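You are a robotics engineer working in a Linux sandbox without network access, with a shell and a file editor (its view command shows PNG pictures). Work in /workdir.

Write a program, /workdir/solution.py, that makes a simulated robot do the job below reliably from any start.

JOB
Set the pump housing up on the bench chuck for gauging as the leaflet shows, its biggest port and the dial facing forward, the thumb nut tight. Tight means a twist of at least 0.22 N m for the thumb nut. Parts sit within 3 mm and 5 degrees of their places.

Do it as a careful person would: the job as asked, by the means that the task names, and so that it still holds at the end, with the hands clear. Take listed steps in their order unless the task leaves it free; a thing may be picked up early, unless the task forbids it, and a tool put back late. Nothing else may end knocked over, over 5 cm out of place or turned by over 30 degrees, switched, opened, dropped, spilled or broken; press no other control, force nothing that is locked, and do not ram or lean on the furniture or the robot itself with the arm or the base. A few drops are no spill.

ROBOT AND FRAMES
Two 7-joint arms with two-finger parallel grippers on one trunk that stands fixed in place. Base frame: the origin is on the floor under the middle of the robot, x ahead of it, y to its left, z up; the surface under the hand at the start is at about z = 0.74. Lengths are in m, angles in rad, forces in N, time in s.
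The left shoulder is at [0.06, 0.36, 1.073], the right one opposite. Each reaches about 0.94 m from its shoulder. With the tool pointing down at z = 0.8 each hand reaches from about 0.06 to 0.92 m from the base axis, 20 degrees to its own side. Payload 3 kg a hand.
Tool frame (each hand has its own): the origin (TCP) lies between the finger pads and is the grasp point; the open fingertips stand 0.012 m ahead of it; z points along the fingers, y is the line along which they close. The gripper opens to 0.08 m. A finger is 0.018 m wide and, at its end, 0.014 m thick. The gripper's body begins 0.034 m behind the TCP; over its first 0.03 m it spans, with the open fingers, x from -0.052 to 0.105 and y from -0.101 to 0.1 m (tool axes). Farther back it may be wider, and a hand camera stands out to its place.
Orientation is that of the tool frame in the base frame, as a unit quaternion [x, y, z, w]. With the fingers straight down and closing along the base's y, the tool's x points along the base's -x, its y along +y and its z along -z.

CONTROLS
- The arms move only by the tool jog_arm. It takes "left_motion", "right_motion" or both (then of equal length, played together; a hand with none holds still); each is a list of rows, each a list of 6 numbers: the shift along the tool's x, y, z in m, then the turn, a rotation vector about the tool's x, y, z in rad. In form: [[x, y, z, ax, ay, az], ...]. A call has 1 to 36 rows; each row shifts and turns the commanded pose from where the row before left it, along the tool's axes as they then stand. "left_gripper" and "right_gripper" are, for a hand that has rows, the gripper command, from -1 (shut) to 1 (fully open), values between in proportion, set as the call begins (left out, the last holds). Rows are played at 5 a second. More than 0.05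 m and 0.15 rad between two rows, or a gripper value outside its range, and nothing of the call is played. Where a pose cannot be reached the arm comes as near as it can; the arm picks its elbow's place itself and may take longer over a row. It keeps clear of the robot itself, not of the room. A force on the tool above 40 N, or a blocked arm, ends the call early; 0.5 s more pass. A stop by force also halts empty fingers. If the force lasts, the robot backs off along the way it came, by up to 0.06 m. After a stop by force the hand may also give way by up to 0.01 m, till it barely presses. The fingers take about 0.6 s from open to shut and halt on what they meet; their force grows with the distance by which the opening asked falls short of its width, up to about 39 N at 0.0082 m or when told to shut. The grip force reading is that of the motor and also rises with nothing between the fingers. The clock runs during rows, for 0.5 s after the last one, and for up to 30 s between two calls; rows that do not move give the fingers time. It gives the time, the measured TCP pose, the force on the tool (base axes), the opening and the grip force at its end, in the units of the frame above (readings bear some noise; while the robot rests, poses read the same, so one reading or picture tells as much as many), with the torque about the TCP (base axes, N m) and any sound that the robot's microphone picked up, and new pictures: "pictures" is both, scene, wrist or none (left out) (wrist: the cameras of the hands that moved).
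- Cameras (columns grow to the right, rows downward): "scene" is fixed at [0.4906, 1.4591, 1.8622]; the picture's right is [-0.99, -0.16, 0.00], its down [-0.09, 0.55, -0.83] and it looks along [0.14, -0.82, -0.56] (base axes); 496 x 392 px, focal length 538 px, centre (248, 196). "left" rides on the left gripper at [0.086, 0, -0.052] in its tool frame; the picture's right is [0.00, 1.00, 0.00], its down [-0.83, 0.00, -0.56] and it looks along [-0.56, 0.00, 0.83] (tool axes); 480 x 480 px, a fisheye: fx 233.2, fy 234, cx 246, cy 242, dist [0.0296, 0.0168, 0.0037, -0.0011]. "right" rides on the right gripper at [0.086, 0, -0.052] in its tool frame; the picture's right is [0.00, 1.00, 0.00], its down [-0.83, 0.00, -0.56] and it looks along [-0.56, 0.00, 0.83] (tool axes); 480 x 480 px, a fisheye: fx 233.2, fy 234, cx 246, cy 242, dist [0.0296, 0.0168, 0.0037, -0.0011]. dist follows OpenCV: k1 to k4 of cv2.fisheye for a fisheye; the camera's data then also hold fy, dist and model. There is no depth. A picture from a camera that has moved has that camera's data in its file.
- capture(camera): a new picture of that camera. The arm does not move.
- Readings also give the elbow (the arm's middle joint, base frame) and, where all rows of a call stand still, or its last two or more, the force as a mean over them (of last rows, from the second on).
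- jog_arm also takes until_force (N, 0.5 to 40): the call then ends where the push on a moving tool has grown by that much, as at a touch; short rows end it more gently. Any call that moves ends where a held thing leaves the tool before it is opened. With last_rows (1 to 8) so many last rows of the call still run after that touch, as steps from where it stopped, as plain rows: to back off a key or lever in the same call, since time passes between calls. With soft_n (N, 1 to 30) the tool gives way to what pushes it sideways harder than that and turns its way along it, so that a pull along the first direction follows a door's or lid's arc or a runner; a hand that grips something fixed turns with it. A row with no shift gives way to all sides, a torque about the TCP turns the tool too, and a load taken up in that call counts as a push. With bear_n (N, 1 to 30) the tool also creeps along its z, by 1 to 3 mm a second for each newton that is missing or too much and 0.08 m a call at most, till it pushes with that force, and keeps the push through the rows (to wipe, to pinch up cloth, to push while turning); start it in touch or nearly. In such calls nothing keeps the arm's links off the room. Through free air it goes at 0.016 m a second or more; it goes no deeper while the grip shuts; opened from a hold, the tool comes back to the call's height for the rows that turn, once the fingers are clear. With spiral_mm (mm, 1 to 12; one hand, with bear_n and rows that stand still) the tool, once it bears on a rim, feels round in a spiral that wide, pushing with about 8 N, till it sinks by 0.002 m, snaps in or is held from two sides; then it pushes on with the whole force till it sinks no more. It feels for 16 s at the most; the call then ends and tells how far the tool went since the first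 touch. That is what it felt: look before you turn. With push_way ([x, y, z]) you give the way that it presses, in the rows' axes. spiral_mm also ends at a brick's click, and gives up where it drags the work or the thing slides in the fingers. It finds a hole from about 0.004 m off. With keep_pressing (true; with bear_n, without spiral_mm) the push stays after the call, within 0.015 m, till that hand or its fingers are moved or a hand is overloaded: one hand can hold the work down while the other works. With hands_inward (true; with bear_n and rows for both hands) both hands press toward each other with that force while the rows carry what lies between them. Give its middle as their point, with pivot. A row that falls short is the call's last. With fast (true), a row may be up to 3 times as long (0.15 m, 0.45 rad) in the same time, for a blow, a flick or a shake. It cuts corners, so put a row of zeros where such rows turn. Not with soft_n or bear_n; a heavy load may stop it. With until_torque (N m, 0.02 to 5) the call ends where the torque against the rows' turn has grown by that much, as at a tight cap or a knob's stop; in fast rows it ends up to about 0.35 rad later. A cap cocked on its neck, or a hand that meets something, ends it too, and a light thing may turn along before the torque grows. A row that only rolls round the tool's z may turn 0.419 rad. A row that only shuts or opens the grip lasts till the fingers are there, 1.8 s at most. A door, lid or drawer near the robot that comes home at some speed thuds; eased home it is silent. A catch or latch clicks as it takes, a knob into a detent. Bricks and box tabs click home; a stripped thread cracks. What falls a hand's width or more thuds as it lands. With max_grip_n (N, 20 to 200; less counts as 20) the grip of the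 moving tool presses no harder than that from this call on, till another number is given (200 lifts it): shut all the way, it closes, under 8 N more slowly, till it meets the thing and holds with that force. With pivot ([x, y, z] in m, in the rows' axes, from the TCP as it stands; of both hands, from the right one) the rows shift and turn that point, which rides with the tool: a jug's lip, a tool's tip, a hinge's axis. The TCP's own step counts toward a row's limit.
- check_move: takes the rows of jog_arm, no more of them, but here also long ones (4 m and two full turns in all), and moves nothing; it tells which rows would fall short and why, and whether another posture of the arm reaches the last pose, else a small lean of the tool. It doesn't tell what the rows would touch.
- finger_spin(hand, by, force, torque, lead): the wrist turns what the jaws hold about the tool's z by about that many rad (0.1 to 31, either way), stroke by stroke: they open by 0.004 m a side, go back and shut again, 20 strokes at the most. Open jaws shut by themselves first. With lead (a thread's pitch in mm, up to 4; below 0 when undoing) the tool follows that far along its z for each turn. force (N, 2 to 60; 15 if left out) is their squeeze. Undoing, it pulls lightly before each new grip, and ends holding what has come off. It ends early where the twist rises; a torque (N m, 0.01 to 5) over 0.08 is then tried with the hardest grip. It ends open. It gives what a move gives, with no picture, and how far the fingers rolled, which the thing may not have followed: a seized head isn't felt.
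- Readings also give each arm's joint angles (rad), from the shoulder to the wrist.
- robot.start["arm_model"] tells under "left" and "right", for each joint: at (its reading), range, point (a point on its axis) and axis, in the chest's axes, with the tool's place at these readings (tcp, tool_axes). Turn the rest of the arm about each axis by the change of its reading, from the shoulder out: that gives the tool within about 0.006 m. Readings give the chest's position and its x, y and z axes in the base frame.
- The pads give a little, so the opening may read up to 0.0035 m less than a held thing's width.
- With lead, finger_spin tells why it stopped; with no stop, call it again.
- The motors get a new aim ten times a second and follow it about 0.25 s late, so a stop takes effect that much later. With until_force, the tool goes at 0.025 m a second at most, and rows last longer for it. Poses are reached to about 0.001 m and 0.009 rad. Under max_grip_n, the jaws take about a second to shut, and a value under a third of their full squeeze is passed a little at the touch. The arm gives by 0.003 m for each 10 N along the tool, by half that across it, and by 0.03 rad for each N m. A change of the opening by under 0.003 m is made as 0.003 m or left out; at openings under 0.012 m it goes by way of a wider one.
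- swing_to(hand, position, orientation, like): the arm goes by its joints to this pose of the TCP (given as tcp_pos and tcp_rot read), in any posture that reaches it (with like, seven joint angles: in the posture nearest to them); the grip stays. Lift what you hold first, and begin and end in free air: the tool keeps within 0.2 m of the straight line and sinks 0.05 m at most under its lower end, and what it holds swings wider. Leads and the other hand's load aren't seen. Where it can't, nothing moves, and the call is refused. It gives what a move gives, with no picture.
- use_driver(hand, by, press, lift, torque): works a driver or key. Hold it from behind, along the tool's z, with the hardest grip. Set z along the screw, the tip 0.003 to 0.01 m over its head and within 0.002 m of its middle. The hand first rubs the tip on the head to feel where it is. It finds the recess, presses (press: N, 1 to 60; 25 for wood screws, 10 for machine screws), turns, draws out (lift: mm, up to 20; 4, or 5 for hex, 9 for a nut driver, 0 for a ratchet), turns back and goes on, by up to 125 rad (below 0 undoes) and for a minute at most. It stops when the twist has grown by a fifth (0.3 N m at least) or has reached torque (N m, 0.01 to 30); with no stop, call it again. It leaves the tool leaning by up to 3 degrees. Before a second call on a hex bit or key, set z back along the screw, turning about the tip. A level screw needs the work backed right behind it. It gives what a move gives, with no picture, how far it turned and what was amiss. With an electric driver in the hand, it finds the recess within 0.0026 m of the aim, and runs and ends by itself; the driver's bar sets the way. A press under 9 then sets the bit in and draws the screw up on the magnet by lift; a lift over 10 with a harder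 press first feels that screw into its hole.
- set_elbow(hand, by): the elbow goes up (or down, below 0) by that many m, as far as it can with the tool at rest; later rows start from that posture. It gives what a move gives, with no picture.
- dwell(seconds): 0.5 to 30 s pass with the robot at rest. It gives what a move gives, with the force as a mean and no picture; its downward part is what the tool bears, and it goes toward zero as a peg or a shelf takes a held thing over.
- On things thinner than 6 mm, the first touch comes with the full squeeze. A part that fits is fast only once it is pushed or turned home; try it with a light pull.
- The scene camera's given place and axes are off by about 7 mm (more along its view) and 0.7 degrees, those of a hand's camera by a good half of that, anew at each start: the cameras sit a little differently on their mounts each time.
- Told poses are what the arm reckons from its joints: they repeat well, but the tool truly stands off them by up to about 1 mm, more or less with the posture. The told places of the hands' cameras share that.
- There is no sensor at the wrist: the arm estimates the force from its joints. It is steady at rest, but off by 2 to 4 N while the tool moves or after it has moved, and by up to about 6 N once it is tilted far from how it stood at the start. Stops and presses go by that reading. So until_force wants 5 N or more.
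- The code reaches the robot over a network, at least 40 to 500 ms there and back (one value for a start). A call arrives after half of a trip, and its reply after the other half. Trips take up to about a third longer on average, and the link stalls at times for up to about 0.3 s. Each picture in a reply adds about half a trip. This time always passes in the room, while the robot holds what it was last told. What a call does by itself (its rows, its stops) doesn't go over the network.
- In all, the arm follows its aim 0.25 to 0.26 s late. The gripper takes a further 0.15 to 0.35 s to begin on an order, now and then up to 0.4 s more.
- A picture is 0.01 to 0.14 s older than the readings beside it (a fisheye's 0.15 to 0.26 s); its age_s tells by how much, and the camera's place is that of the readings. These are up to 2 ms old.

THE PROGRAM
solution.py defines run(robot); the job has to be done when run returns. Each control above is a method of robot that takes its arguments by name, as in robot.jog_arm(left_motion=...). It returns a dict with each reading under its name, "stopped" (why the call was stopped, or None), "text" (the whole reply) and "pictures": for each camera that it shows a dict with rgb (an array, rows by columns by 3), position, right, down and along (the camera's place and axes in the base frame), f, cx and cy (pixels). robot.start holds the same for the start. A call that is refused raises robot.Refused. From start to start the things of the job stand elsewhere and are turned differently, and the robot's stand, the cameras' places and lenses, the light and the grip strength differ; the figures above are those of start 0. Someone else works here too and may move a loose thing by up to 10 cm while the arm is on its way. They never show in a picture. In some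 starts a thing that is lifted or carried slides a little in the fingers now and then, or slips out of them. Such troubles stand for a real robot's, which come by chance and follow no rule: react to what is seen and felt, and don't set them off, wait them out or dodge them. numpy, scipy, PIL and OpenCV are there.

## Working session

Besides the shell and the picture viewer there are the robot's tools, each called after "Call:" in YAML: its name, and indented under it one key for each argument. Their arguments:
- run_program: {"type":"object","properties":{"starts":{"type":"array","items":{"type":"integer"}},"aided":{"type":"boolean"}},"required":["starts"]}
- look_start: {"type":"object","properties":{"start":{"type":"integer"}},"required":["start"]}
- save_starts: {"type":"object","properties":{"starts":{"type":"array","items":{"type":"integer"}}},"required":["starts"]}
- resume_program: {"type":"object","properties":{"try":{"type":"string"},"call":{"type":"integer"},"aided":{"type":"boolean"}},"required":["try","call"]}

Start 0 reads:
t: 0.0
left_tcp_pos: [0.5795, 0.1998, 1.1279]
left_tcp_rot: [0.0, 1.0, 0.0, 0.0]
left_ft_force: [0.0, 0.0, 0.0]
left_torque: [0.0, 0.0, 0.0]
left_width: 0.08
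left_grip_force: 0.1
left_joint angles: [0.223, -0.049, 0.075, 1.979, 0.003, 1.211, 0.295]
left_elbow: [0.1241, 0.3392, 1.3929]
right_tcp_pos: [0.5257, -0.2327, 1.1223]
right_tcp_rot: [0.0, 1.0, 0.0, 0.001]
right_ft_force: [0.0, 0.0, 0.0]
right_torque: [0.0, 0.0, 0.0]
right_width: 0.08
right_grip_force: 0.0
right_joint angles: [0.129, -0.232, 0.127, 2.192, 0.031, 1.18, 0.241]
right_elbow: [0.0651, -0.3492, 1.399]
chest position: [-0.0003, 0.0, 1.0729]
chest axes: [[1.0, 0.0, 0.0], [0.0, 1.0, 0.0], [0.0, 0.0, 1.0]]
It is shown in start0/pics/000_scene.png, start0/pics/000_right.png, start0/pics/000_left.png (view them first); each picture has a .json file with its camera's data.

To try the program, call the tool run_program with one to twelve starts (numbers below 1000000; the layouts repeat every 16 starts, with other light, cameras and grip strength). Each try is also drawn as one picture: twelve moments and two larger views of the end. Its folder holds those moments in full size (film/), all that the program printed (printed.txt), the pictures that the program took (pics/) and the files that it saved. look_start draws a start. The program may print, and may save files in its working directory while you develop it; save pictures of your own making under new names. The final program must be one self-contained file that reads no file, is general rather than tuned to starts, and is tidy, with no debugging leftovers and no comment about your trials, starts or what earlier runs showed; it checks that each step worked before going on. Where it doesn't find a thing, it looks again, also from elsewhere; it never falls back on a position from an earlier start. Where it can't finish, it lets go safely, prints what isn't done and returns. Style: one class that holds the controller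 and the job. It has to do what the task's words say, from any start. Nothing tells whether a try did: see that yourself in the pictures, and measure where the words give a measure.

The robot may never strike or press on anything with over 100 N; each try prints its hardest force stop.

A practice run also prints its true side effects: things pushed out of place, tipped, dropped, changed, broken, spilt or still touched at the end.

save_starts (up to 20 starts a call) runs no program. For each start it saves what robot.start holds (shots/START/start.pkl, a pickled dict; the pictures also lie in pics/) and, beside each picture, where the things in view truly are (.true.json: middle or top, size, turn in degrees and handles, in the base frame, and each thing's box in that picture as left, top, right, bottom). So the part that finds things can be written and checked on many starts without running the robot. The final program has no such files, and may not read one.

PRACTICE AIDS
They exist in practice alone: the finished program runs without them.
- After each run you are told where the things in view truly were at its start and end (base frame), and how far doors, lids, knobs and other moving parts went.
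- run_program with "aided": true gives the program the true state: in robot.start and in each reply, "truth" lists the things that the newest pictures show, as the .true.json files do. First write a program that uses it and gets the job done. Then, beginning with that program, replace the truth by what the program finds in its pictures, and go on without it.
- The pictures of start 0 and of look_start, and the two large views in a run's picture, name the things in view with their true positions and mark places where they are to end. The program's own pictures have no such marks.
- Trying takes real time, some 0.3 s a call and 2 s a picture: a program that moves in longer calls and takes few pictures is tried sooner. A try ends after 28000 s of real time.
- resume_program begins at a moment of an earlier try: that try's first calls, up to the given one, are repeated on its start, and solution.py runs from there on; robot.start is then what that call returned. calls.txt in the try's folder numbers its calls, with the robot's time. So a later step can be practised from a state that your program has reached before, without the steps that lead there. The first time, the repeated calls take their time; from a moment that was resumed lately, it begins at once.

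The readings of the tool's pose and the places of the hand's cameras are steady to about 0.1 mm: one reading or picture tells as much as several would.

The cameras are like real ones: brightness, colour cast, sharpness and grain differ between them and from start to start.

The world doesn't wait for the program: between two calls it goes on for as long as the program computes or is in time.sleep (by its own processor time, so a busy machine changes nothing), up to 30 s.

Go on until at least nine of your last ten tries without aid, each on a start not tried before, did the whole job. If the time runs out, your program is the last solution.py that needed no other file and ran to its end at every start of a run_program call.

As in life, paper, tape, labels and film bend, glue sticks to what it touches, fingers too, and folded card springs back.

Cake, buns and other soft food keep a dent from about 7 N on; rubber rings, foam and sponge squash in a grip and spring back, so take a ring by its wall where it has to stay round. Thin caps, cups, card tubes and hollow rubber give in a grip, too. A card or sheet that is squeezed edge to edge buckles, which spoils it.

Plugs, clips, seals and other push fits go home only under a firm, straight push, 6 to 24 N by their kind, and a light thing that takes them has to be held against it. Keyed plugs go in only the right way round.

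```bash
cd /workdir; ls -laR . | head -50; for f in start0/pics/*.json; do echo $f; cat $f; echo; done
```

```text
.:
total 16
drwxr-xr-x  4 agent agent 4096 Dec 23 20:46 .
drwxr-xr-x 22 root  root  4096 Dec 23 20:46 ..
drwxr-xr-x  2 agent agent 4096 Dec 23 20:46 pics
drwxr-xr-x  3 agent agent 4096 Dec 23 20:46 start0

./pics:
total 8
drwxr-xr-x 2 agent agent 4096 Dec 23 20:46 .
drwxr-xr-x 4 agent agent 4096 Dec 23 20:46 ..

./start0:
total 12
drwxr-xr-x 3 agent agent 4096 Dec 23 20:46 .
drwxr-xr-x 4 agent agent 4096 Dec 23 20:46 ..
drwxr-xr-x 2 agent agent 4096 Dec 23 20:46 pics

./start0/pics:
total 928
drwxr-xr-x 2 agent agent   4096 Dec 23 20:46 .
drwxr-xr-x 3 agent agent   4096 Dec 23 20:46 ..
-rw-r--r-- 1 agent agent    271 Jan  1  1970 000_left.json
-rw-r--r-- 1 agent agent 313504 Jan  1  1970 000_left.png
-rw-r--r-- 1 agent agent    270 Jan  1  1970 000_right.json
-rw-r--r-- 1 agent agent 291704 Jan  1  1970 000_right.png
-rw-r--r-- 1 agent agent    199 Jan  1  1970 000_scene.json
-rw-r--r-- 1 agent agent 315509 Jan  1  1970 000_scene.png
start0/pics/000_left.json
{"position": [0.4928, 0.2001, 1.1784], "right": [0.0002, 1.0, -0.0001], "down": [0.827, -0.0001, 0.5622], "along": [0.5622, -0.0001, -0.827], "f": 233.2, "cx": 246.0, "cy": 242.0, "fy": 234.0, "dist": [0.0296, 0.0168, 0.0037, -0.0011], "model": "fisheye", "age_s": 0.247}
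start0/pics/000_right.json
{"position": [0.4398, -0.2327, 1.1744], "right": [-0.0014, 1.0, -0.0005], "down": [0.8264, 0.0014, 0.563], "along": [0.563, 0.0005, -0.8264], "f": 233.2, "cx": 246.0, "cy": 242.0, "fy": 234.0, "dist": [0.0296, 0.0168, 0.0037, -0.0011], "model": "fisheye", "age_s": 0.19}
start0/pics/000_scene.json
{"position": [0.4906, 1.4591, 1.8622], "right": [-0.9865, -0.1635, 0.0], "down": [-0.0919, 0.5549, -0.8268], "along": [0.1352, -0.8157, -0.5625], "f": 538.5, "cx": 248.0, "cy": 196.0, "age_s": 0.028}
```

View /workdir/start0/pics/000_scene.png

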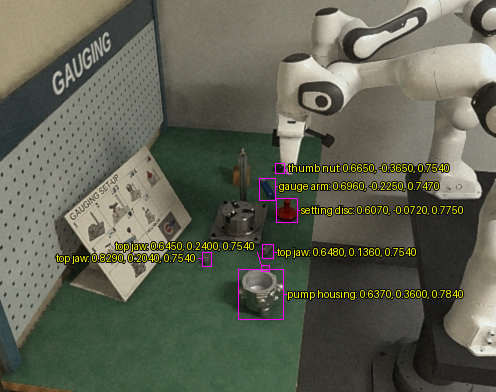

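View /workdir/start0/pics/000_right.png

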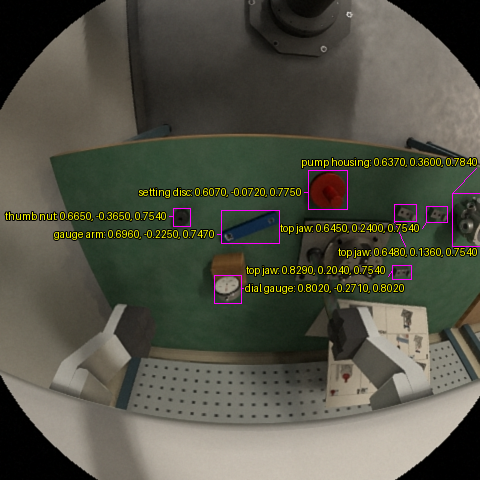

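View /workdir/start0/pics/000_left.png

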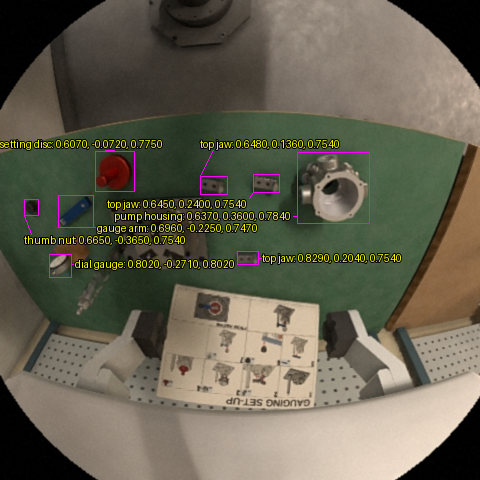

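Call:
save_starts:
  starts: [0,1,2,3,4,5,6,7,8,9,10,11,12,13,14,15]

```text
shots/0: start.pkl, pics/000_scene.true.json, pics/000_right.true.json, pics/000_left.true.json
shots/1: start.pkl, pics/000_scene.true.json, pics/000_right.true.json, pics/000_left.true.json
shots/2: start.pkl, pics/000_scene.true.json, pics/000_right.true.json, pics/000_left.true.json
shots/3: start.pkl, pics/000_scene.true.json, pics/000_right.true.json, pics/000_left.true.json
shots/4: start.pkl, pics/000_scene.true.json, pics/000_right.true.json, pics/000_left.true.json
shots/5: start.pkl, pics/000_scene.true.json, pics/000_right.true.json, pics/000_left.true.json
shots/6: start.pkl, pics/000_scene.true.json, pics/000_right.true.json, pics/000_left.true.json
shots/7: start.pkl, pics/000_scene.true.json, pics/000_right.true.json, pics/000_left.true.json
shots/8: start.pkl, pics/000_scene.true.json, pics/000_right.true.json, pics/000_left.true.json
shots/9: start.pkl, pics/000_scene.true.json, pics/000_right.true.json, pics/000_left.true.json
shots/10: start.pkl, pics/000_scene.true.json, pics/000_right.true.json, pics/000_left.true.json
shots/11: start.pkl, pics/000_scene.true.json, pics/000_right.true.json, pics/000_left.true.json
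shots/12: start.pkl, pics/000_scene.true.json, pics/000_right.true.json, pics/000_left.true.json
shots/13: start.pkl, pics/000_scene.true.json, pics/000_right.true.json, pics/000_left.true.json
shots/14: start.pkl, pics/000_scene.true.json, pics/000_right.true.json, pics/000_left.true.json
shots/15: start.pkl, pics/000_scene.true.json, pics/000_right.true.json, pics/000_left.true.json
```

```bash
cd /workdir; ls -R shots | head -30; for f in shots/0/pics/*.true.json; do echo $f; cat $f; echo; done; python3 -c "
import pickle
d=pickle.load(open('shots/0/start.pkl','rb'))
for k,v in d.items():
    if k!='pictures': print(k,v)
"; nproc; free -g; python3 -V; pip list 2>/dev/null
```

```text
shots:
0
1
10
11
12
13
14
15
2
3
4
5
6
7
8
9

shots/0:
pics
start.pkl

shots/0/pics:
000_left.json
000_left.png
000_left.true.json
000_right.json
000_right.png
000_right.true.json
000_scene.json
shots/0/pics/000_left.true.json
{"time_s": 0.0, "things": [{"name": "top jaw", "centre": [0.648, 0.136, 0.754], "size": [0.05, 0.021, 0.028], "yaw": -103.0, "tilt": 0, "foot_top_z": [0.74, 0.768], "box": [200, 176, 227, 194]}, {"name": "top jaw", "centre": [0.645, 0.24, 0.754], "size": [0.05, 0.021, 0.028], "yaw": -100.0, "tilt": 0, "foot_top_z": [0.74, 0.768], "box": [253, 174, 279, 192]}, {"name": "top jaw", "centre": [0.829, 0.204, 0.754], "size": [0.05, 0.021, 0.028], "yaw": -87.0, "tilt": 0, "foot_top_z": [0.74, 0.768], "box": [237, 251, 258, 264]}, {"name": "pump housing", "centre": [0.637, 0.36, 0.784], "size": [0.127, 0.127, 0.088], "yaw": -83.0, "tilt": 0, "foot_top_z": [0.74, 0.828], "box": [297, 152, 369, 223]}, {"name": "setting disc", "centre": [0.607, -0.072, 0.775], "size": [0.073, 0.073, 0.07], "yaw": -71.0, "tilt": 0, "foot_top_z": [0.74, 0.81], "box": [95, 151, 134, 191]}, {"name":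 "gauge arm", "centre": [0.696, -0.225, 0.747], "size": [0.127, 0.026, 0.014], "yaw": -65.0, "tilt": 0, "foot_top_z": [0.74, 0.754], "box": [58, 195, 93, 227]}, {"name": "dial gauge", "centre": [0.802, -0.271, 0.802], "size": [0.057, 0.023, 0.113], "yaw": -81.0, "tilt": 0, "foot_top_z": [0.745, 0.859], "box": [49, 254, 71, 277]}, {"name": "thumb nut", "centre": [0.665, -0.365, 0.754], "size": [0.034, 0.034, 0.028], "yaw": -125.0, "tilt": 0, "foot_top_z": [0.74, 0.768], "box": [24, 199, 38, 215]}]}
shots/0/pics/000_right.true.json
{"time_s": 0.0, "things": [{"name": "top jaw", "centre": [0.648, 0.136, 0.754], "size": [0.05, 0.021, 0.028], "yaw": -103.0, "tilt": 0, "foot_top_z": [0.74, 0.768], "box": [394, 204, 416, 221]}, {"name": "top jaw", "centre": [0.645, 0.24, 0.754], "size": [0.05, 0.021, 0.028], "yaw": -100.0, "tilt": 0, "foot_top_z": [0.74, 0.768], "box": [426, 206, 447, 222]}, {"name": "top jaw", "centre": [0.829, 0.204, 0.754], "size": [0.05, 0.021, 0.028], "yaw": -87.0, "tilt": 0, "foot_top_z": [0.74, 0.768], "box": [392, 265, 411, 279]}, {"name": "pump housing", "centre": [0.637, 0.36, 0.784], "size": [0.127, 0.127, 0.088], "yaw": -83.0, "tilt": 0, "foot_top_z": [0.74, 0.828], "box": [452, 193, 501, 246]}, {"name": "setting disc", "centre": [0.607, -0.072, 0.775], "size": [0.073, 0.073, 0.07], "yaw": -71.0, "tilt": 0, "foot_top_z": [0.74, 0.81], "box": [308, 170, 347, 209]}, {"name": "gauge arm", "centre": [0.696, -0.225, 0.747], "size": [0.127, 0.026, 0.014], "yaw": -65.0, "tilt": 0, "foot_top_z": [0.74, 0.754], "box": [221, 210, 279, 243]}, {"name": "dial gauge", "centre": [0.802, -0.271, 0.802], "size": [0.057, 0.023, 0.113], "yaw": -81.0, "tilt": 0, "foot_top_z": [0.745, 0.859], "box": [214, 275, 241, 303]}, {"name": "thumb nut", "centre": [0.665, -0.365,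 0.754], "size": [0.034, 0.034, 0.028], "yaw": -125.0, "tilt": 0, "foot_top_z": [0.74, 0.768], "box": [173, 208, 190, 226]}]}
shots/0/pics/000_scene.true.json
{"time_s": 0.0, "things": [{"name": "top jaw", "centre": [0.648, 0.136, 0.754], "size": [0.05, 0.021, 0.028], "yaw": -103.0, "tilt": 0, "foot_top_z": [0.74, 0.768], "box": [262, 244, 273, 258]}, {"name": "top jaw", "centre": [0.645, 0.24, 0.754], "size": [0.05, 0.021, 0.028], "yaw": -100.0, "tilt": 0, "foot_top_z": [0.74, 0.768], "box": [261, 265, 269, 271]}, {"name": "top jaw", "centre": [0.829, 0.204, 0.754], "size": [0.05, 0.021, 0.028], "yaw": -87.0, "tilt": 0, "foot_top_z": [0.74, 0.768], "box": [202, 252, 211, 266]}, {"name": "pump housing", "centre": [0.637, 0.36, 0.784], "size": [0.127, 0.127, 0.088], "yaw": -83.0, "tilt": 0, "foot_top_z": [0.74, 0.828], "box": [238, 269, 283, 319]}, {"name": "setting disc", "centre": [0.607, -0.072, 0.775], "size": [0.073, 0.073, 0.07], "yaw": -71.0, "tilt": 0, "foot_top_z": [0.74, 0.81], "box": [276, 198, 297, 222]}, {"name": "gauge arm", "centre": [0.696, -0.225, 0.747], "size": [0.127, 0.026, 0.014], "yaw": -65.0, "tilt": 0, "foot_top_z": [0.74, 0.754], "box": [259, 178, 275, 200]}, {"name": "dial gauge", "centre": [0.802, -0.271, 0.802], "size": [0.057, 0.023, 0.113], "yaw": -81.0, "tilt": 0, "foot_top_z": [0.745, 0.859]}, {"name": "thumb nut", "centre": [0.665, -0.365, 0.754], "size": [0.034, 0.034, 0.028], "yaw": -125.0, "tilt": 0, "foot_top_z": [0.74, 0.768], "box": [275, 163, 284, 173]}]}
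stopped None
text t: 0.0
left_tcp_pos: [0.5795, 0.1998, 1.1279]
left_tcp_rot: [0.0, 1.0, 0.0, 0.0]
left_ft_force: [0.0, 0.0, 0.0]
left_torque: [0.0, 0.0, 0.0]
left_width: 0.08
left_grip_force: 0.1
left_joint angles: [0.223, -0.049, 0.075, 1.979, 0.003, 1.211, 0.295]
left_elbow: [0.1241, 0.3392, 1.3929]
right_tcp_pos: [0.5257, -0.2327, 1.1223]
right_tcp_rot: [0.0, 1.0, 0.0, 0.001]
right_ft_force: [0.0, 0.0, 0.0]
right_torque: [0.0, 0.0, 0.0]
right_width: 0.08
right_grip_force: 0.0
right_joint angles: [0.129, -0.232, 0.127, 2.192, 0.031, 1.18, 0.241]
right_elbow: [0.0651, -0.3492, 1.399]
chest position: [-0.0003, 0.0, 1.0729]
chest axes: [[1.0, 0.0, 0.0], [0.0, 1.0, 0.0], [0.0, 0.0, 1.0]]
t 0.0
left_tcp_pos [0.5795, 0.1998, 1.1279]
left_tcp_rot [0.0, 1.0, 0.0, 0.0]
left_ft_force [0.0, 0.0, 0.0]
left_torque [0.0, 0.0, 0.0]
left_width 0.08
left_grip_force 0.1
left_joint angles [0.223, -0.049, 0.075, 1.979, 0.003, 1.211, 0.295]
left_elbow [0.1241, 0.3392, 1.3929]
right_tcp_pos [0.5257, -0.2327, 1.1223]
right_tcp_rot [0.0, 1.0, 0.0, 0.001]
right_ft_force [0.0, 0.0, 0.0]
right_torque [0.0, 0.0, 0.0]
right_width 0.08
right_grip_force 0.0
right_joint angles [0.129, -0.232, 0.127, 2.192, 0.031, 1.18, 0.241]
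right_elbow [0.0651, -0.3492, 1.399]
chest position [-0.0003, 0.0, 1.0729]
chest axes [[1.0, 0.0, 0.0], [0.0, 1.0, 0.0], [0.0, 0.0, 1.0]]
arm_model {'left': {'at': [0.2227, -0.04869, 0.07522, 1.97868, 0.00384, 1.21143, 0.29566], 'range': [[-2.86234, 2.86234], [-1.72788, 1.72788], [-2.86234, 2.86234], [0.10472, 3.03687], [-2.86234, 2.86234], [-0.57596, 3.12414], [-3.64774, 2.07694]], 'point': [[0.06, 0.36, 0.0], [0.06, 0.36, 0.0], [0.045, 0.3634, 0.3156], [0.1238, 0.3392, 0.3196], [0.4952, 0.2254, 0.2618], [0.4952, 0.2254, 0.2618], [0.5794, 0.1997, 0.1548]], 'axis': [[0.0, 0.0, -1.0], [0.2208, 0.9753, 0.0], [0.0474, -0.0107, -0.9988], [0.2934, 0.956, 0.0037], [-0.8953, 0.2735, 0.3518], [0.2922, 0.9564, 0.0001], [0.0001, -0.0001, 1.0]], 'slides': [False, False, False, False, False, False, False], 'tcp': [0.5794, 0.1997, 0.0548], 'tool_axes': [[-1.0, 0.0008, 0.0001], [0.0008, 1.0, 0.0001], [-0.0001, 0.0001, -1.0]]}, 'right': {'at': [0.12863, -0.23265, 0.12828, 2.19248, 0.03142, 1.17914, 0.24068], 'range': [[-2.86234, 2.86234], [-1.72788, 1.72788], [-2.86234, 2.86234], [0.10472, 3.03687], [-2.86234, 2.86234], [-0.57596, 3.12414], [-3.64774, 2.07694]], 'point': [[0.06, -0.36, 0.0], [0.06, -0.36, 0.0], [-0.0123, -0.3693, 0.3075], [0.0653, -0.3487, 0.3264], [0.44, -0.2538, 0.2564], [0.44, -0.2538, 0.2564], [0.5255, -0.2327, 0.1495]], 'axis': [[0.0, 0.0, 1.0], [-0.1283, 0.9917, 0.0], [-0.2287, -0.0296, 0.9731], [-0.2506, 0.9676, -0.0295], [0.8979, 0.2209, -0.3808], [-0.2391, 0.971, -0.0004], [0.001, -0.0001, -1.0]], 'slides': [False, False, False, False, False, False, False], 'tcp': [0.5257, -0.2328, 0.0495], 'tool_axes': [[-1.0, -0.0008, -0.001], [-0.0008, 1.0, -0.0001], [0.001, -0.0001, -1.0]]}}
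2
               total        used        free      shared  buff/cache   available
Mem:               3           0           3           0           0           3
Swap:              0           0           0
Python 3.13.15
```

```bash
cd /workdir; python3 -c "
import numpy, scipy, cv2, PIL; print(numpy.__version__, scipy.__version__, cv2.__version__, PIL.__version__)
import json
for s in range(16):
    th={}
    seen=[]
    for c in ['scene','left','right']:
        for t in json.load(open(f'shots/{s}/pics/000_{c}.true.json'))['things']:
            k=(t['name'],tuple(t['centre']))
            th[k]=t
    print('start',s)
    for k in sorted(th):
        t=th[k]; print('   ',t['name'],t['centre'],t['size'],t['yaw'],t['tilt'],t['foot_top_z'], {a:b for a,b in t.items() if a not in ('name','centre','size','yaw','tilt','foot_top_z','box')})
"
python3 -c "
from PIL import Image
for c in ['scene','left','right']:
    ims=[Image.open(f'/workdir/shots/{s}/pics/000_{c}.png') for s in range(16)]
    w,h=ims[0].size
    for k in range(2):
        m=Image.new('RGB',(w*4,h*2))
        for i in range(8): m.paste(ims[k*8+i],((i%4)*w,(i//4)*h))
        m.save(f'/workdir/pics/all_{c}_{k}.png')
"
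```

```text
2.3.5 1.16.1 4.12.0 12.3.0
start 0
    dial gauge [0.802, -0.271, 0.802] [0.057, 0.023, 0.113] -81.0 0 [0.745, 0.859] {}
    gauge arm [0.696, -0.225, 0.747] [0.127, 0.026, 0.014] -65.0 0 [0.74, 0.754] {}
    pump housing [0.637, 0.36, 0.784] [0.127, 0.127, 0.088] -83.0 0 [0.74, 0.828] {}
    setting disc [0.607, -0.072, 0.775] [0.073, 0.073, 0.07] -71.0 0 [0.74, 0.81] {}
    thumb nut [0.665, -0.365, 0.754] [0.034, 0.034, 0.028] -125.0 0 [0.74, 0.768] {}
    top jaw [0.645, 0.24, 0.754] [0.05, 0.021, 0.028] -100.0 0 [0.74, 0.768] {}
    top jaw [0.648, 0.136, 0.754] [0.05, 0.021, 0.028] -103.0 0 [0.74, 0.768] {}
    top jaw [0.829, 0.204, 0.754] [0.05, 0.021, 0.028] -87.0 0 [0.74, 0.768] {}
start 1
    dial gauge [0.816, -0.323, 0.802] [0.057, 0.023, 0.113] -85.0 0 [0.745, 0.859] {}
    gauge arm [0.793, -0.205, 0.747] [0.127, 0.026, 0.014] -121.0 0 [0.74, 0.754] {}
    pump housing [0.632, 0.364, 0.784] [0.127, 0.127, 0.088] -64.0 0 [0.74, 0.828] {}
    setting disc [0.574, -0.127, 0.775] [0.073, 0.073, 0.07] -91.0 0 [0.74, 0.81] {}
    thumb nut [0.583, -0.324, 0.754] [0.034, 0.034, 0.028] -91.0 0 [0.74, 0.768] {}
    top jaw [0.629, 0.095, 0.754] [0.05, 0.021, 0.028] -120.0 0 [0.74, 0.768] {}
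    top jaw [0.69, 0.173, 0.754] [0.05, 0.021, 0.028] -51.0 0 [0.74, 0.768] {}
    top jaw [0.795, 0.229, 0.754] [0.05, 0.021, 0.028] -95.0 0 [0.74, 0.768] {}
start 2
    dial gauge [0.801, -0.303, 0.802] [0.057, 0.023, 0.113] -109.0 0 [0.745, 0.859] {}
    gauge arm [0.671, -0.177, 0.747] [0.127, 0.026, 0.014] -98.0 0 [0.74, 0.754] {}
    gauge rest [0.801, -0.303, 0.765] [0.07, 0.06, 0.05] -109.0 0 [0.74, 0.79] {}
    pump housing [0.651, 0.384, 0.784] [0.127, 0.127, 0.088] -69.0 0 [0.74, 0.828] {}
    setting disc [0.579, -0.062, 0.775] [0.073, 0.073, 0.07] -96.0 0 [0.74, 0.81] {}
    thumb nut [0.703, -0.356, 0.754] [0.034, 0.034, 0.028] -103.0 0 [0.74, 0.768] {}
    top jaw [0.58, 0.139, 0.754] [0.05, 0.021, 0.028] -83.0 0 [0.74, 0.768] {}
    top jaw [0.595, 0.218, 0.754] [0.05, 0.021, 0.028] -66.0 0 [0.74, 0.768] {}
    top jaw [0.666, 0.196, 0.754] [0.05, 0.021, 0.028] -86.0 0 [0.74, 0.768] {}
start 3
    dial gauge [0.813, -0.297, 0.802] [0.057, 0.023, 0.113] -64.0 0 [0.745, 0.859] {}
    gauge arm [0.681, -0.259, 0.747] [0.127, 0.026, 0.014] -89.0 0 [0.74, 0.754] {}
    pump housing [0.79, 0.371, 0.784] [0.127, 0.127, 0.088] -54.0 0 [0.74, 0.828] {}
    setting disc [0.602, -0.121, 0.775] [0.073, 0.073, 0.07] -104.0 0 [0.74, 0.81] {}
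    thumb nut [0.572, -0.248, 0.754] [0.034, 0.034, 0.028] -68.0 0 [0.74, 0.768] {}
    top jaw [0.575, 0.189, 0.754] [0.05, 0.021, 0.028] -90.0 0 [0.74, 0.768] {}
    top jaw [0.639, 0.195, 0.754] [0.05, 0.021, 0.028] -104.0 0 [0.74, 0.768] {}
    top jaw [0.714, 0.186, 0.754] [0.05, 0.021, 0.028] -88.0 0 [0.74, 0.768] {}
start 4
    dial gauge [0.828, -0.217, 0.802] [0.057, 0.023, 0.113] -83.0 0 [0.745, 0.859] {}
    gauge arm [0.702, -0.245, 0.747] [0.127, 0.026, 0.014] -109.0 0 [0.74, 0.754] {}
    pump housing [0.707, 0.355, 0.784] [0.127, 0.127, 0.088] -99.0 0 [0.74, 0.828] {}
    setting disc [0.611, -0.107, 0.775] [0.073, 0.073, 0.07] -126.0 0 [0.74, 0.81] {}
    thumb nut [0.681, -0.358, 0.754] [0.034, 0.034, 0.028] -123.0 0 [0.74, 0.768] {}
    top jaw [0.583, 0.169, 0.754] [0.05, 0.021, 0.028] -114.0 0 [0.74, 0.768] {}
    top jaw [0.684, 0.181, 0.754] [0.05, 0.021, 0.028] -81.0 0 [0.74, 0.768] {}
    top jaw [0.761, 0.201, 0.754] [0.05, 0.021, 0.028] -49.0 0 [0.74, 0.768] {}
start 5
    dial gauge [0.856, -0.3, 0.802] [0.057, 0.023, 0.113] -83.0 0 [0.745, 0.859] {}
    gauge arm [0.779, -0.231, 0.747] [0.127, 0.026, 0.014] -101.0 0 [0.74, 0.754] {}
    pump housing [0.832, 0.374, 0.784] [0.127, 0.127, 0.088] -55.0 0 [0.74, 0.828] {}
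    setting disc [0.597, -0.113, 0.775] [0.073, 0.073, 0.07] -72.0 0 [0.74, 0.81] {}
    thumb nut [0.618, -0.196, 0.754] [0.034, 0.034, 0.028] -89.0 0 [0.74, 0.768] {}
    top jaw [0.624, 0.223, 0.754] [0.05, 0.021, 0.028] -98.0 0 [0.74, 0.768] {}
    top jaw [0.694, 0.147, 0.754] [0.05, 0.021, 0.028] -87.0 0 [0.74, 0.768] {}
    top jaw [0.71, 0.222, 0.754] [0.05, 0.021, 0.028] -51.0 0 [0.74, 0.768] {}
start 6
    dial gauge [0.824, -0.288, 0.802] [0.057, 0.023, 0.113] -74.0 0 [0.745, 0.859] {}
    gauge arm [0.729, -0.242, 0.747] [0.127, 0.026, 0.014] -75.0 0 [0.74, 0.754] {}
    gauge rest [0.825, -0.288, 0.765] [0.07, 0.06, 0.05] -74.0 0 [0.74, 0.79] {}
    pump housing [0.809, 0.391, 0.784] [0.127, 0.127, 0.088] -81.0 0 [0.74, 0.828] {}
    setting disc [0.637, -0.133, 0.775] [0.073, 0.073, 0.07] -109.0 0 [0.74, 0.81] {}
    thumb nut [0.742, -0.356, 0.754] [0.034, 0.034, 0.028] -96.0 0 [0.74, 0.768] {}
    top jaw [0.607, 0.191, 0.754] [0.05, 0.021, 0.028] -85.0 0 [0.74, 0.768] {}
    top jaw [0.657, 0.231, 0.754] [0.05, 0.021, 0.028] -108.0 0 [0.74, 0.768] {}
    top jaw [0.779, 0.153, 0.754] [0.05, 0.021, 0.028] -88.0 0 [0.74, 0.768] {}
start 7
    dial gauge [0.839, -0.254, 0.802] [0.057, 0.023, 0.113] -124.0 0 [0.745, 0.859] {}
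    gauge arm [0.713, -0.256, 0.747] [0.127, 0.026, 0.014] -71.0 0 [0.74, 0.754] {}
    pump housing [0.742, 0.357, 0.784] [0.127, 0.127, 0.088] -89.0 0 [0.74, 0.828] {}
    setting disc [0.602, -0.125, 0.775] [0.073, 0.073, 0.07] -83.0 0 [0.74, 0.81] {}
    thumb nut [0.568, -0.311, 0.754] [0.034, 0.034, 0.028] -73.0 0 [0.74, 0.768] {}
    top jaw [0.631, 0.084, 0.754] [0.05, 0.021, 0.028] -111.0 0 [0.74, 0.768] {}
    top jaw [0.663, 0.238, 0.754] [0.05, 0.021, 0.028] -65.0 0 [0.74, 0.768] {}
    top jaw [0.71, 0.156, 0.754] [0.05, 0.021, 0.028] -79.0 0 [0.74, 0.768] {}
start 8
    dial gauge [0.81, -0.248, 0.802] [0.057, 0.023, 0.113] -55.0 0 [0.745, 0.859] {}
    gauge arm [0.662, -0.198, 0.747] [0.127, 0.026, 0.014] -119.0 0 [0.74, 0.754] {}
    pump housing [0.766, 0.37, 0.784] [0.127, 0.127, 0.088] -106.0 0 [0.74, 0.828] {}
    setting disc [0.617, -0.054, 0.775] [0.073, 0.073, 0.07] -98.0 0 [0.74, 0.81] {}
    thumb nut [0.686, -0.3, 0.754] [0.034, 0.034, 0.028] -104.0 0 [0.74, 0.768] {}
    top jaw [0.551, 0.127, 0.754] [0.05, 0.021, 0.028] -98.0 0 [0.74, 0.768] {}
    top jaw [0.559, 0.214, 0.754] [0.05, 0.021, 0.028] -67.0 0 [0.74, 0.768] {}
    top jaw [0.667, 0.231, 0.754] [0.05, 0.021, 0.028] -69.0 0 [0.74, 0.768] {}
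start 9
    dial gauge [0.854, -0.26, 0.802] [0.057, 0.023, 0.113] -69.0 0 [0.745, 0.859] {}
    gauge arm [0.772, -0.272, 0.747] [0.127, 0.026, 0.014] -96.0 0 [0.74, 0.754] {}
    gauge rest [0.855, -0.26, 0.765] [0.07, 0.06, 0.05] -69.0 0 [0.74, 0.79] {}
    pump housing [0.836, 0.338, 0.784] [0.127, 0.127, 0.088] -87.0 0 [0.74, 0.828] {}
    setting disc [0.615, -0.105, 0.775] [0.073, 0.073, 0.07] -114.0 0 [0.74, 0.81] {}
    thumb nut [0.608, -0.337, 0.754] [0.034, 0.034, 0.028] -88.0 0 [0.74, 0.768] {}
    top jaw [0.569, 0.142, 0.754] [0.05, 0.021, 0.028] -117.0 0 [0.74, 0.768] {}
    top jaw [0.632, 0.142, 0.754] [0.05, 0.021, 0.028] -116.0 0 [0.74, 0.768] {}
    top jaw [0.804, 0.2, 0.754] [0.05, 0.021, 0.028] -115.0 0 [0.74, 0.768] {}
start 10
    dial gauge [0.823, -0.165, 0.802] [0.057, 0.023, 0.113] -76.0 0 [0.745, 0.859] {}
    gauge arm [0.725, -0.266, 0.747] [0.127, 0.026, 0.014] -88.0 0 [0.74, 0.754] {}
    pump housing [0.841, 0.376, 0.784] [0.127, 0.127, 0.088] -70.0 0 [0.74, 0.828] {}
    setting disc [0.623, -0.096, 0.775] [0.073, 0.073, 0.07] -76.0 0 [0.74, 0.81] {}
    thumb nut [0.651, -0.252, 0.754] [0.034, 0.034, 0.028] -98.0 0 [0.74, 0.768] {}
    top jaw [0.574, 0.099, 0.754] [0.05, 0.021, 0.028] -63.0 0 [0.74, 0.768] {}
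    top jaw [0.663, 0.255, 0.754] [0.05, 0.021, 0.028] -99.0 0 [0.74, 0.768] {}
    top jaw [0.695, 0.183, 0.754] [0.05, 0.021, 0.028] -65.0 0 [0.74, 0.768] {}
start 11
    dial gauge [0.838, -0.167, 0.802] [0.057, 0.023, 0.113] -82.0 0 [0.745, 0.859] {}
    gauge arm [0.743, -0.25, 0.747] [0.127, 0.026, 0.014] -59.0 0 [0.74, 0.754] {}
    pump housing [0.765, 0.403, 0.784] [0.127, 0.127, 0.088] -101.0 0 [0.74, 0.828] {}
    setting disc [0.634, -0.117, 0.775] [0.073, 0.073, 0.07] -68.0 0 [0.74, 0.81] {}
    thumb nut [0.623, -0.224, 0.754] [0.034, 0.034, 0.028] -93.0 0 [0.74, 0.768] {}
    top jaw [0.601, 0.202, 0.754] [0.05, 0.021, 0.028] -111.0 0 [0.74, 0.768] {}
    top jaw [0.695, 0.138, 0.754] [0.05, 0.021, 0.028] -115.0 0 [0.74, 0.768] {}
    top jaw [0.766, 0.19, 0.754] [0.05, 0.021, 0.028] -100.0 0 [0.74, 0.768] {}
start 12
    dial gauge [0.845, -0.292, 0.802] [0.057, 0.023, 0.113] -73.0 0 [0.745, 0.859] {}
    gauge arm [0.712, -0.215, 0.747] [0.127, 0.026, 0.014] -56.0 0 [0.74, 0.754] {}
    pump housing [0.748, 0.391, 0.784] [0.127, 0.127, 0.088] -43.0 0 [0.74, 0.828] {}
    setting disc [0.591, -0.087, 0.775] [0.073, 0.073, 0.07] -71.0 0 [0.74, 0.81] {}
    thumb nut [0.6, -0.211, 0.754] [0.034, 0.034, 0.028] -76.0 0 [0.74, 0.768] {}
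    top jaw [0.554, 0.102, 0.754] [0.05, 0.021, 0.028] -107.0 0 [0.74, 0.768] {}
    top jaw [0.58, 0.199, 0.754] [0.05, 0.021, 0.028] -76.0 0 [0.74, 0.768] {}
    top jaw [0.855, 0.225, 0.754] [0.05, 0.021, 0.028] -101.0 0 [0.74, 0.768] {}
start 13
    dial gauge [0.826, -0.243, 0.802] [0.057, 0.023, 0.113] -94.0 0 [0.745, 0.859] {}
    gauge arm [0.746, -0.19, 0.747] [0.127, 0.026, 0.014] -85.0 0 [0.74, 0.754] {}
    pump housing [0.747, 0.359, 0.784] [0.127, 0.127, 0.088] -69.0 0 [0.74, 0.828] {}
    setting disc [0.612, -0.055, 0.775] [0.073, 0.073, 0.07] -92.0 0 [0.74, 0.81] {}
    thumb nut [0.665, -0.198, 0.754] [0.034, 0.034, 0.028] -80.0 0 [0.74, 0.768] {}
    top jaw [0.601, 0.142, 0.754] [0.05, 0.021, 0.028] -105.0 0 [0.74, 0.768] {}
    top jaw [0.662, 0.134, 0.754] [0.05, 0.021, 0.028] -79.0 0 [0.74, 0.768] {}
    top jaw [0.744, 0.14, 0.754] [0.05, 0.021, 0.028] -95.0 0 [0.74, 0.768] {}
start 14
    dial gauge [0.83, -0.306, 0.802] [0.057, 0.023, 0.113] -68.0 0 [0.745, 0.859] {}
    gauge arm [0.634, -0.208, 0.747] [0.127, 0.026, 0.014] -52.0 0 [0.74, 0.754] {}
    pump housing [0.719, 0.388, 0.784] [0.127, 0.127, 0.088] -109.0 0 [0.74, 0.828] {}
    setting disc [0.605, -0.097, 0.775] [0.073, 0.073, 0.07] -91.0 0 [0.74, 0.81] {}
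    thumb nut [0.721, -0.242, 0.754] [0.034, 0.034, 0.028] -62.0 0 [0.74, 0.768] {}
    top jaw [0.699, 0.14, 0.754] [0.05, 0.021, 0.028] -86.0 0 [0.74, 0.768] {}
    top jaw [0.809, 0.244, 0.754] [0.05, 0.021, 0.028] -68.0 0 [0.74, 0.768] {}
    top jaw [0.815, 0.145, 0.754] [0.05, 0.021, 0.028] -83.0 0 [0.74, 0.768] {}
start 15
    dial gauge [0.843, -0.262, 0.802] [0.057, 0.023, 0.113] -104.0 0 [0.745, 0.859] {}
    gauge arm [0.755, -0.189, 0.747] [0.127, 0.026, 0.014] -100.0 0 [0.74, 0.754] {}
    pump housing [0.681, 0.389, 0.784] [0.127, 0.127, 0.088] -84.0 0 [0.74, 0.828] {}
    setting disc [0.596, -0.136, 0.775] [0.073, 0.073, 0.07] -121.0 0 [0.74, 0.81] {}
    thumb nut [0.628, -0.282, 0.754] [0.034, 0.034, 0.028] -87.0 0 [0.74, 0.768] {}
    top jaw [0.614, 0.252, 0.754] [0.05, 0.021, 0.028] -53.0 0 [0.74, 0.768] {}
    top jaw [0.637, 0.103, 0.754] [0.05, 0.021, 0.028] -114.0 0 [0.74, 0.768] {}
    top jaw [0.702, 0.277, 0.754] [0.05, 0.021, 0.028] -94.0 0 [0.74, 0.768] {}
```

View /workdir/pics/all_scene_0.png

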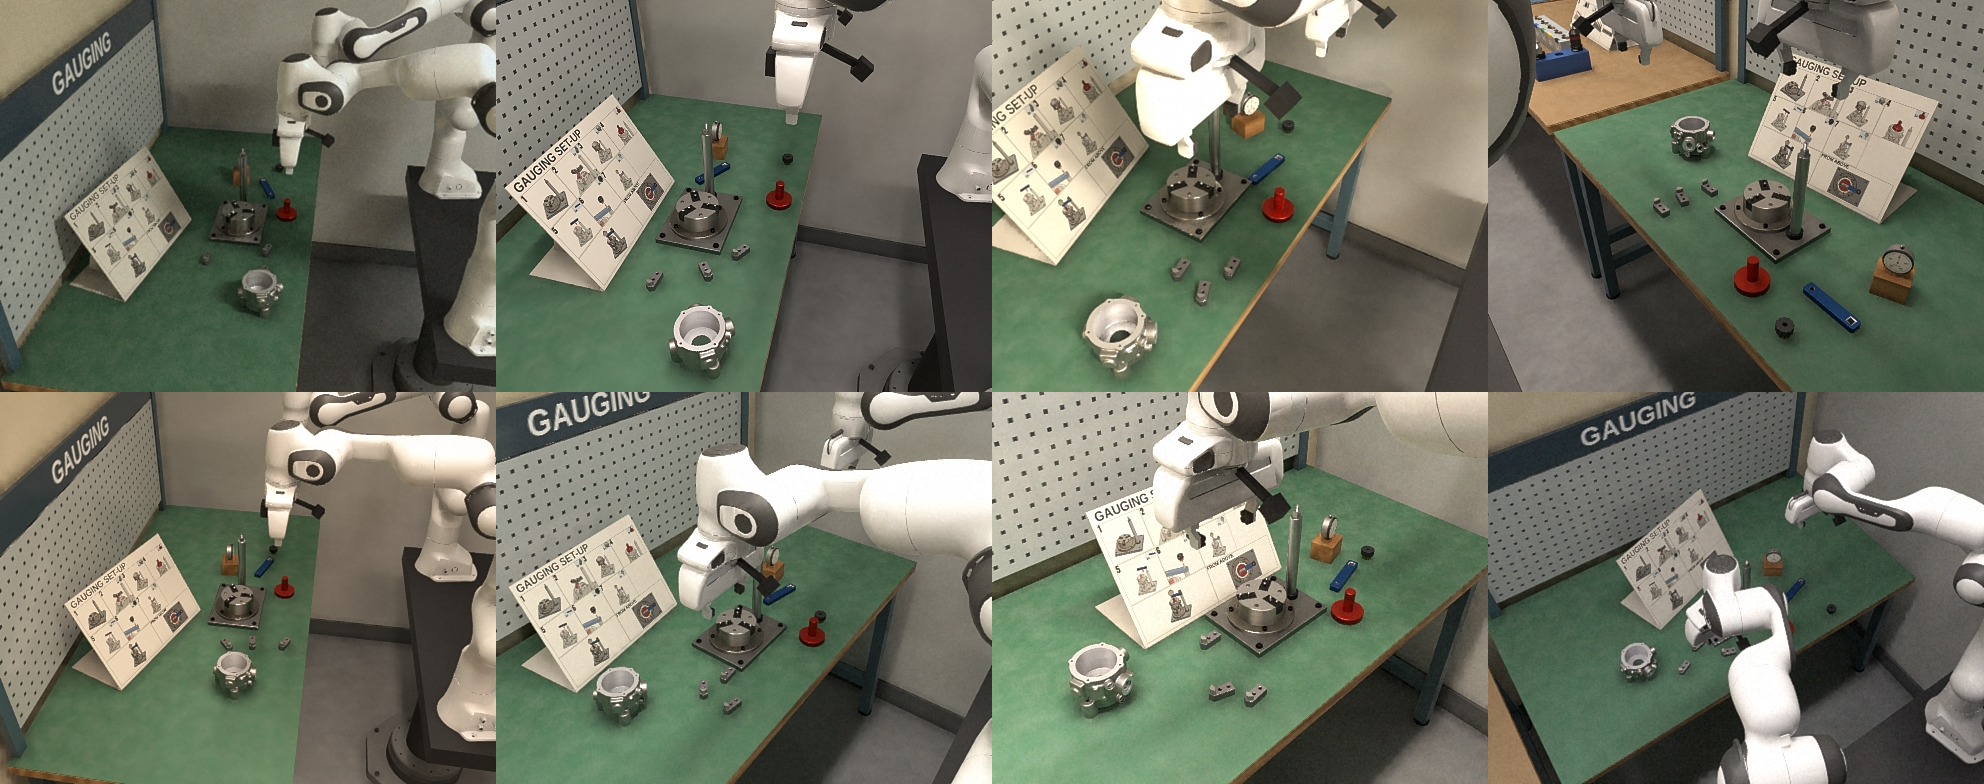

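View /workdir/pics/all_left_0.png

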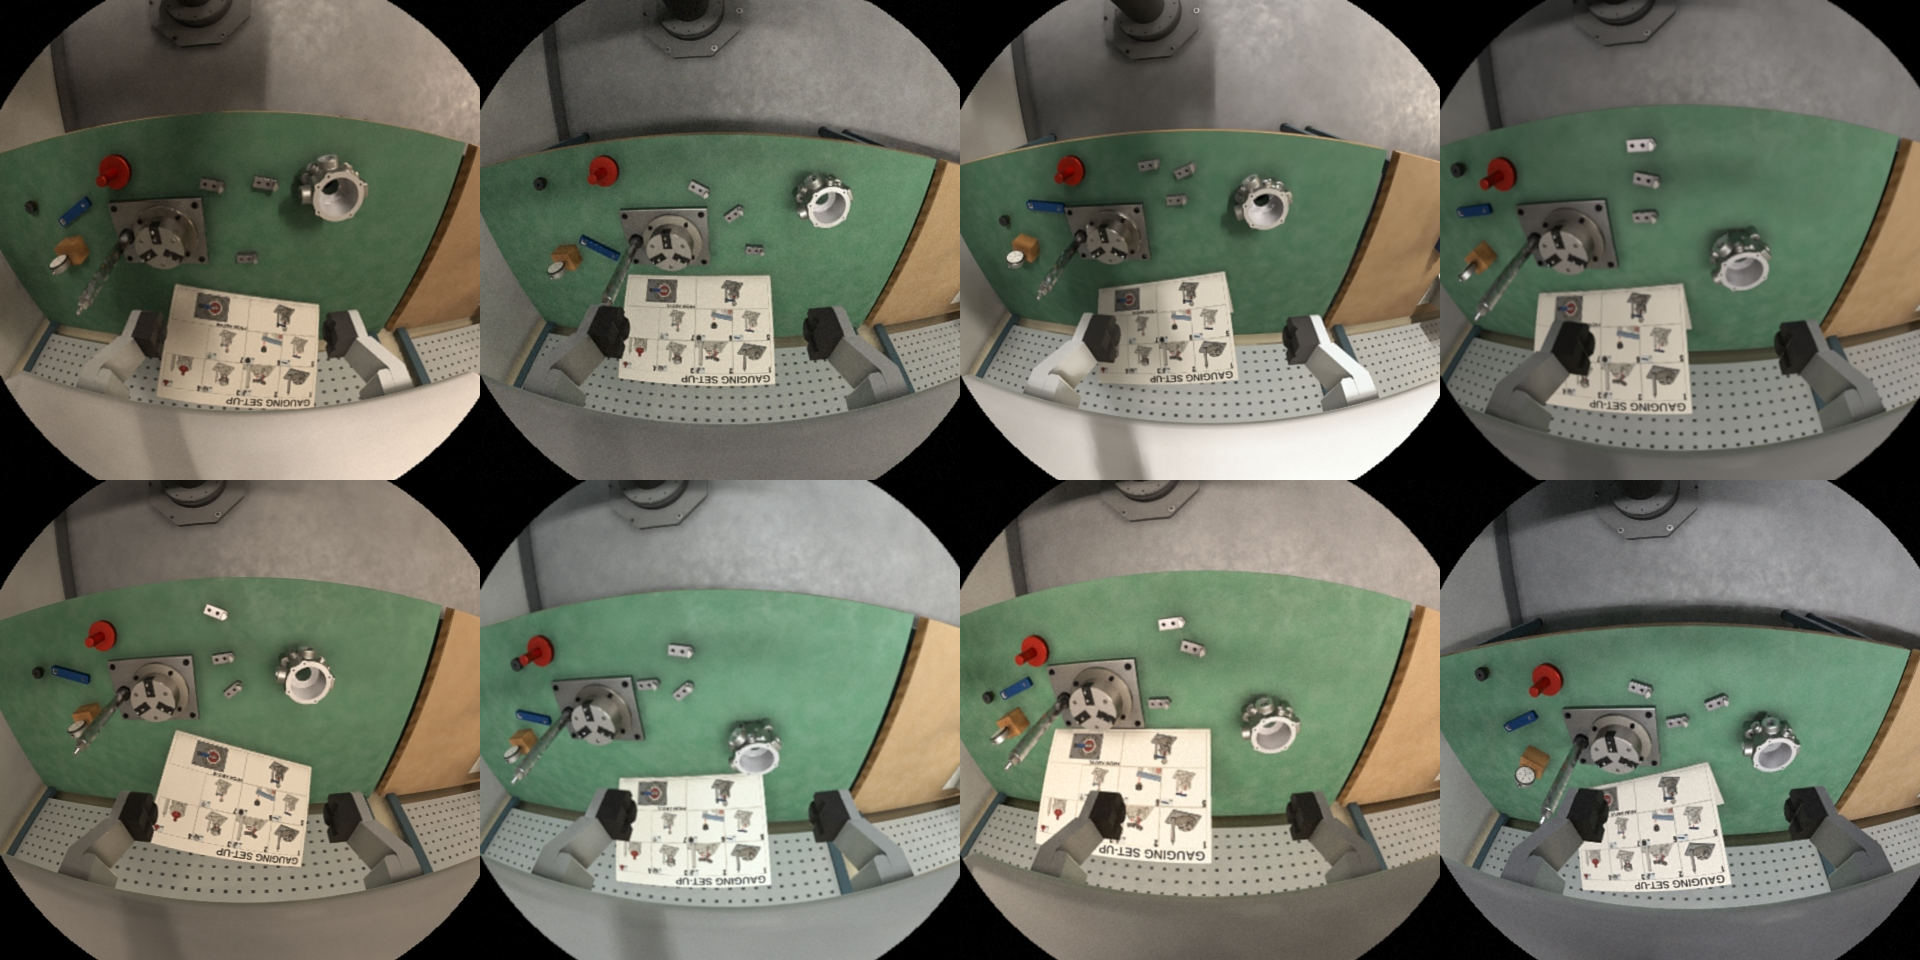

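```bash
mkdir -p /workdir/dev; cd /workdir/dev; cat > cam.py <<'EOF'
import numpy as np, json, pickle, cv2
from PIL import Image
class Cam:
    def __init__(s, d):
        s.d=d
        s.p=np.array(d['position'],float)
        R=np.array([d['right'],d['down'],d['along']],float).T
        u,_,v=np.linalg.svd(R); s.R=u@v
        s.fx=d['f']; s.fy=d.get('fy',d['f']); s.cx=d['cx']; s.cy=d['cy']
        s.k=d.get('dist'); s.fish=d.get('model')=='fisheye'
        s.rgb=d.get('rgb')
    def proj(s,P):
        q=(np.asarray(P,float)-s.p)@s.R
        if not s.fish:
            return np.stack([s.cx+s.fx*q[...,0]/q[...,2], s.cy+s.fy*q[...,1]/q[...,2]],-1)
        r=np.hypot(q[...,0],q[...,1])+1e-12
        t=np.arctan2(r,q[...,2]); t2=t*t; k=s.k
        td=t*(1+t2*(k[0]+t2*(k[1]+t2*(k[2]+t2*k[3]))))
        return np.stack([s.cx+s.fx*td*q[...,0]/r, s.cy+s.fy*td*q[...,1]/r],-1)
    def ray(s,uv):
        uv=np.asarray(uv,float)
        x=(uv[...,0]-s.cx)/s.fx; y=(uv[...,1]-s.cy)/s.fy
        if not s.fish:
            d=np.stack([x,y,np.ones_like(x)],-1)
        else:
            td=np.hypot(x,y)+1e-12; t=td.copy(); k=s.k
            for _ in range(12):
                t2=t*t
                f=t*(1+t2*(k[0]+t2*(k[1]+t2*(k[2]+t2*k[3]))))-td
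                g=1+t2*(3*k[0]+t2*(5*k[1]+t2*(7*k[2]+t2*9*k[3])))
                t=t-f/g
            d=np.stack([np.sin(t)*x/td,np.sin(t)*y/td,np.cos(t)],-1)
        d=d/np.linalg.norm(d,axis=-1,keepdims=True)
        return d@s.R.T
    def atz(s,uv,z):
        d=s.ray(uv); return s.p+d*((z-s.p[2])/d[...,2])[...,None]
def load(path):
    d=json.load(open(path+'.json')); d['rgb']=np.array(Image.open(path+'.png').convert('RGB')); return Cam(d)
def tri(obs):
    A=np.zeros((3,3)); b=np.zeros(3)
    for c,uv in obs:
        d=c.ray(uv); M=np.eye(3)-np.outer(d,d); A+=M; b+=M@c.p
    P=np.linalg.solve(A,b)
    return P,[np.round(c.proj(P)-uv,1).tolist() for c,uv in obs]
def plane_view(c,origin,ux,uy,w,h,res,interp=cv2.INTER_CUBIC):
    i,j=np.meshgrid(np.arange(w),np.arange(h))
    P=np.asarray(origin)+(i[...,None]-w/2)*res*np.asarray(ux)+(j[...,None]-h/2)*res*np.asarray(uy)
    uv=c.proj(P).astype(np.float32)
    return cv2.remap(c.rgb,uv[...,0],uv[...,1],interp)
def top(c,x,y,z,size,res):
    n=int(size/res)
    return plane_view(c,[x,y,z],[0,-1,0],[-1,0,0],n,n,res)
def save(a,name): Image.fromarray(a).save('/workdir/pics/'+name+'.png')
EOF
python3 -c "
from cam import *
s=load('../shots/0/pics/000_scene'); l=load('../shots/0/pics/000_left'); r=load('../shots/0/pics/000_right')
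print(tri([(s,(125,302)),(l,(319,305))]))
print(tri([(s,(192,224)),(l,(176,284))]))
print(tri([(s,(64,213)),(l,(315,407))]))
print(tri([(s,(148,147)),(l,(157,397))]))
print('post',tri([(s,(244,149)),(l,(80,314))]))
print('chuck',tri([(s,(239,210)),(l,(157,245))]))
"
```

```text
(array([1.02264831, 0.41928785, 0.73497649]), [[0.0, 0.1], [-0.0, 0.1]])
(array([0.93174583, 0.00989065, 0.7284217 ]), [[-0.8, -1.4], [0.9, -1.9]])
(array([1.16823582, 0.38649769, 1.00199508]), [[0.9, 2.9], [-1.1, 2.7]])
(array([ 1.0675552 , -0.01677758,  1.00227093]), [[-0.0, -0.1], [0.1, -0.1]])
post (array([ 0.75595105, -0.06269866,  0.99491347]), [[0.0, 0.7], [-1.0, 1.0]])
chuck (array([0.75859797, 0.01529031, 0.80351289]), [[0.6, 0.7], [-0.6, 1.4]])
```

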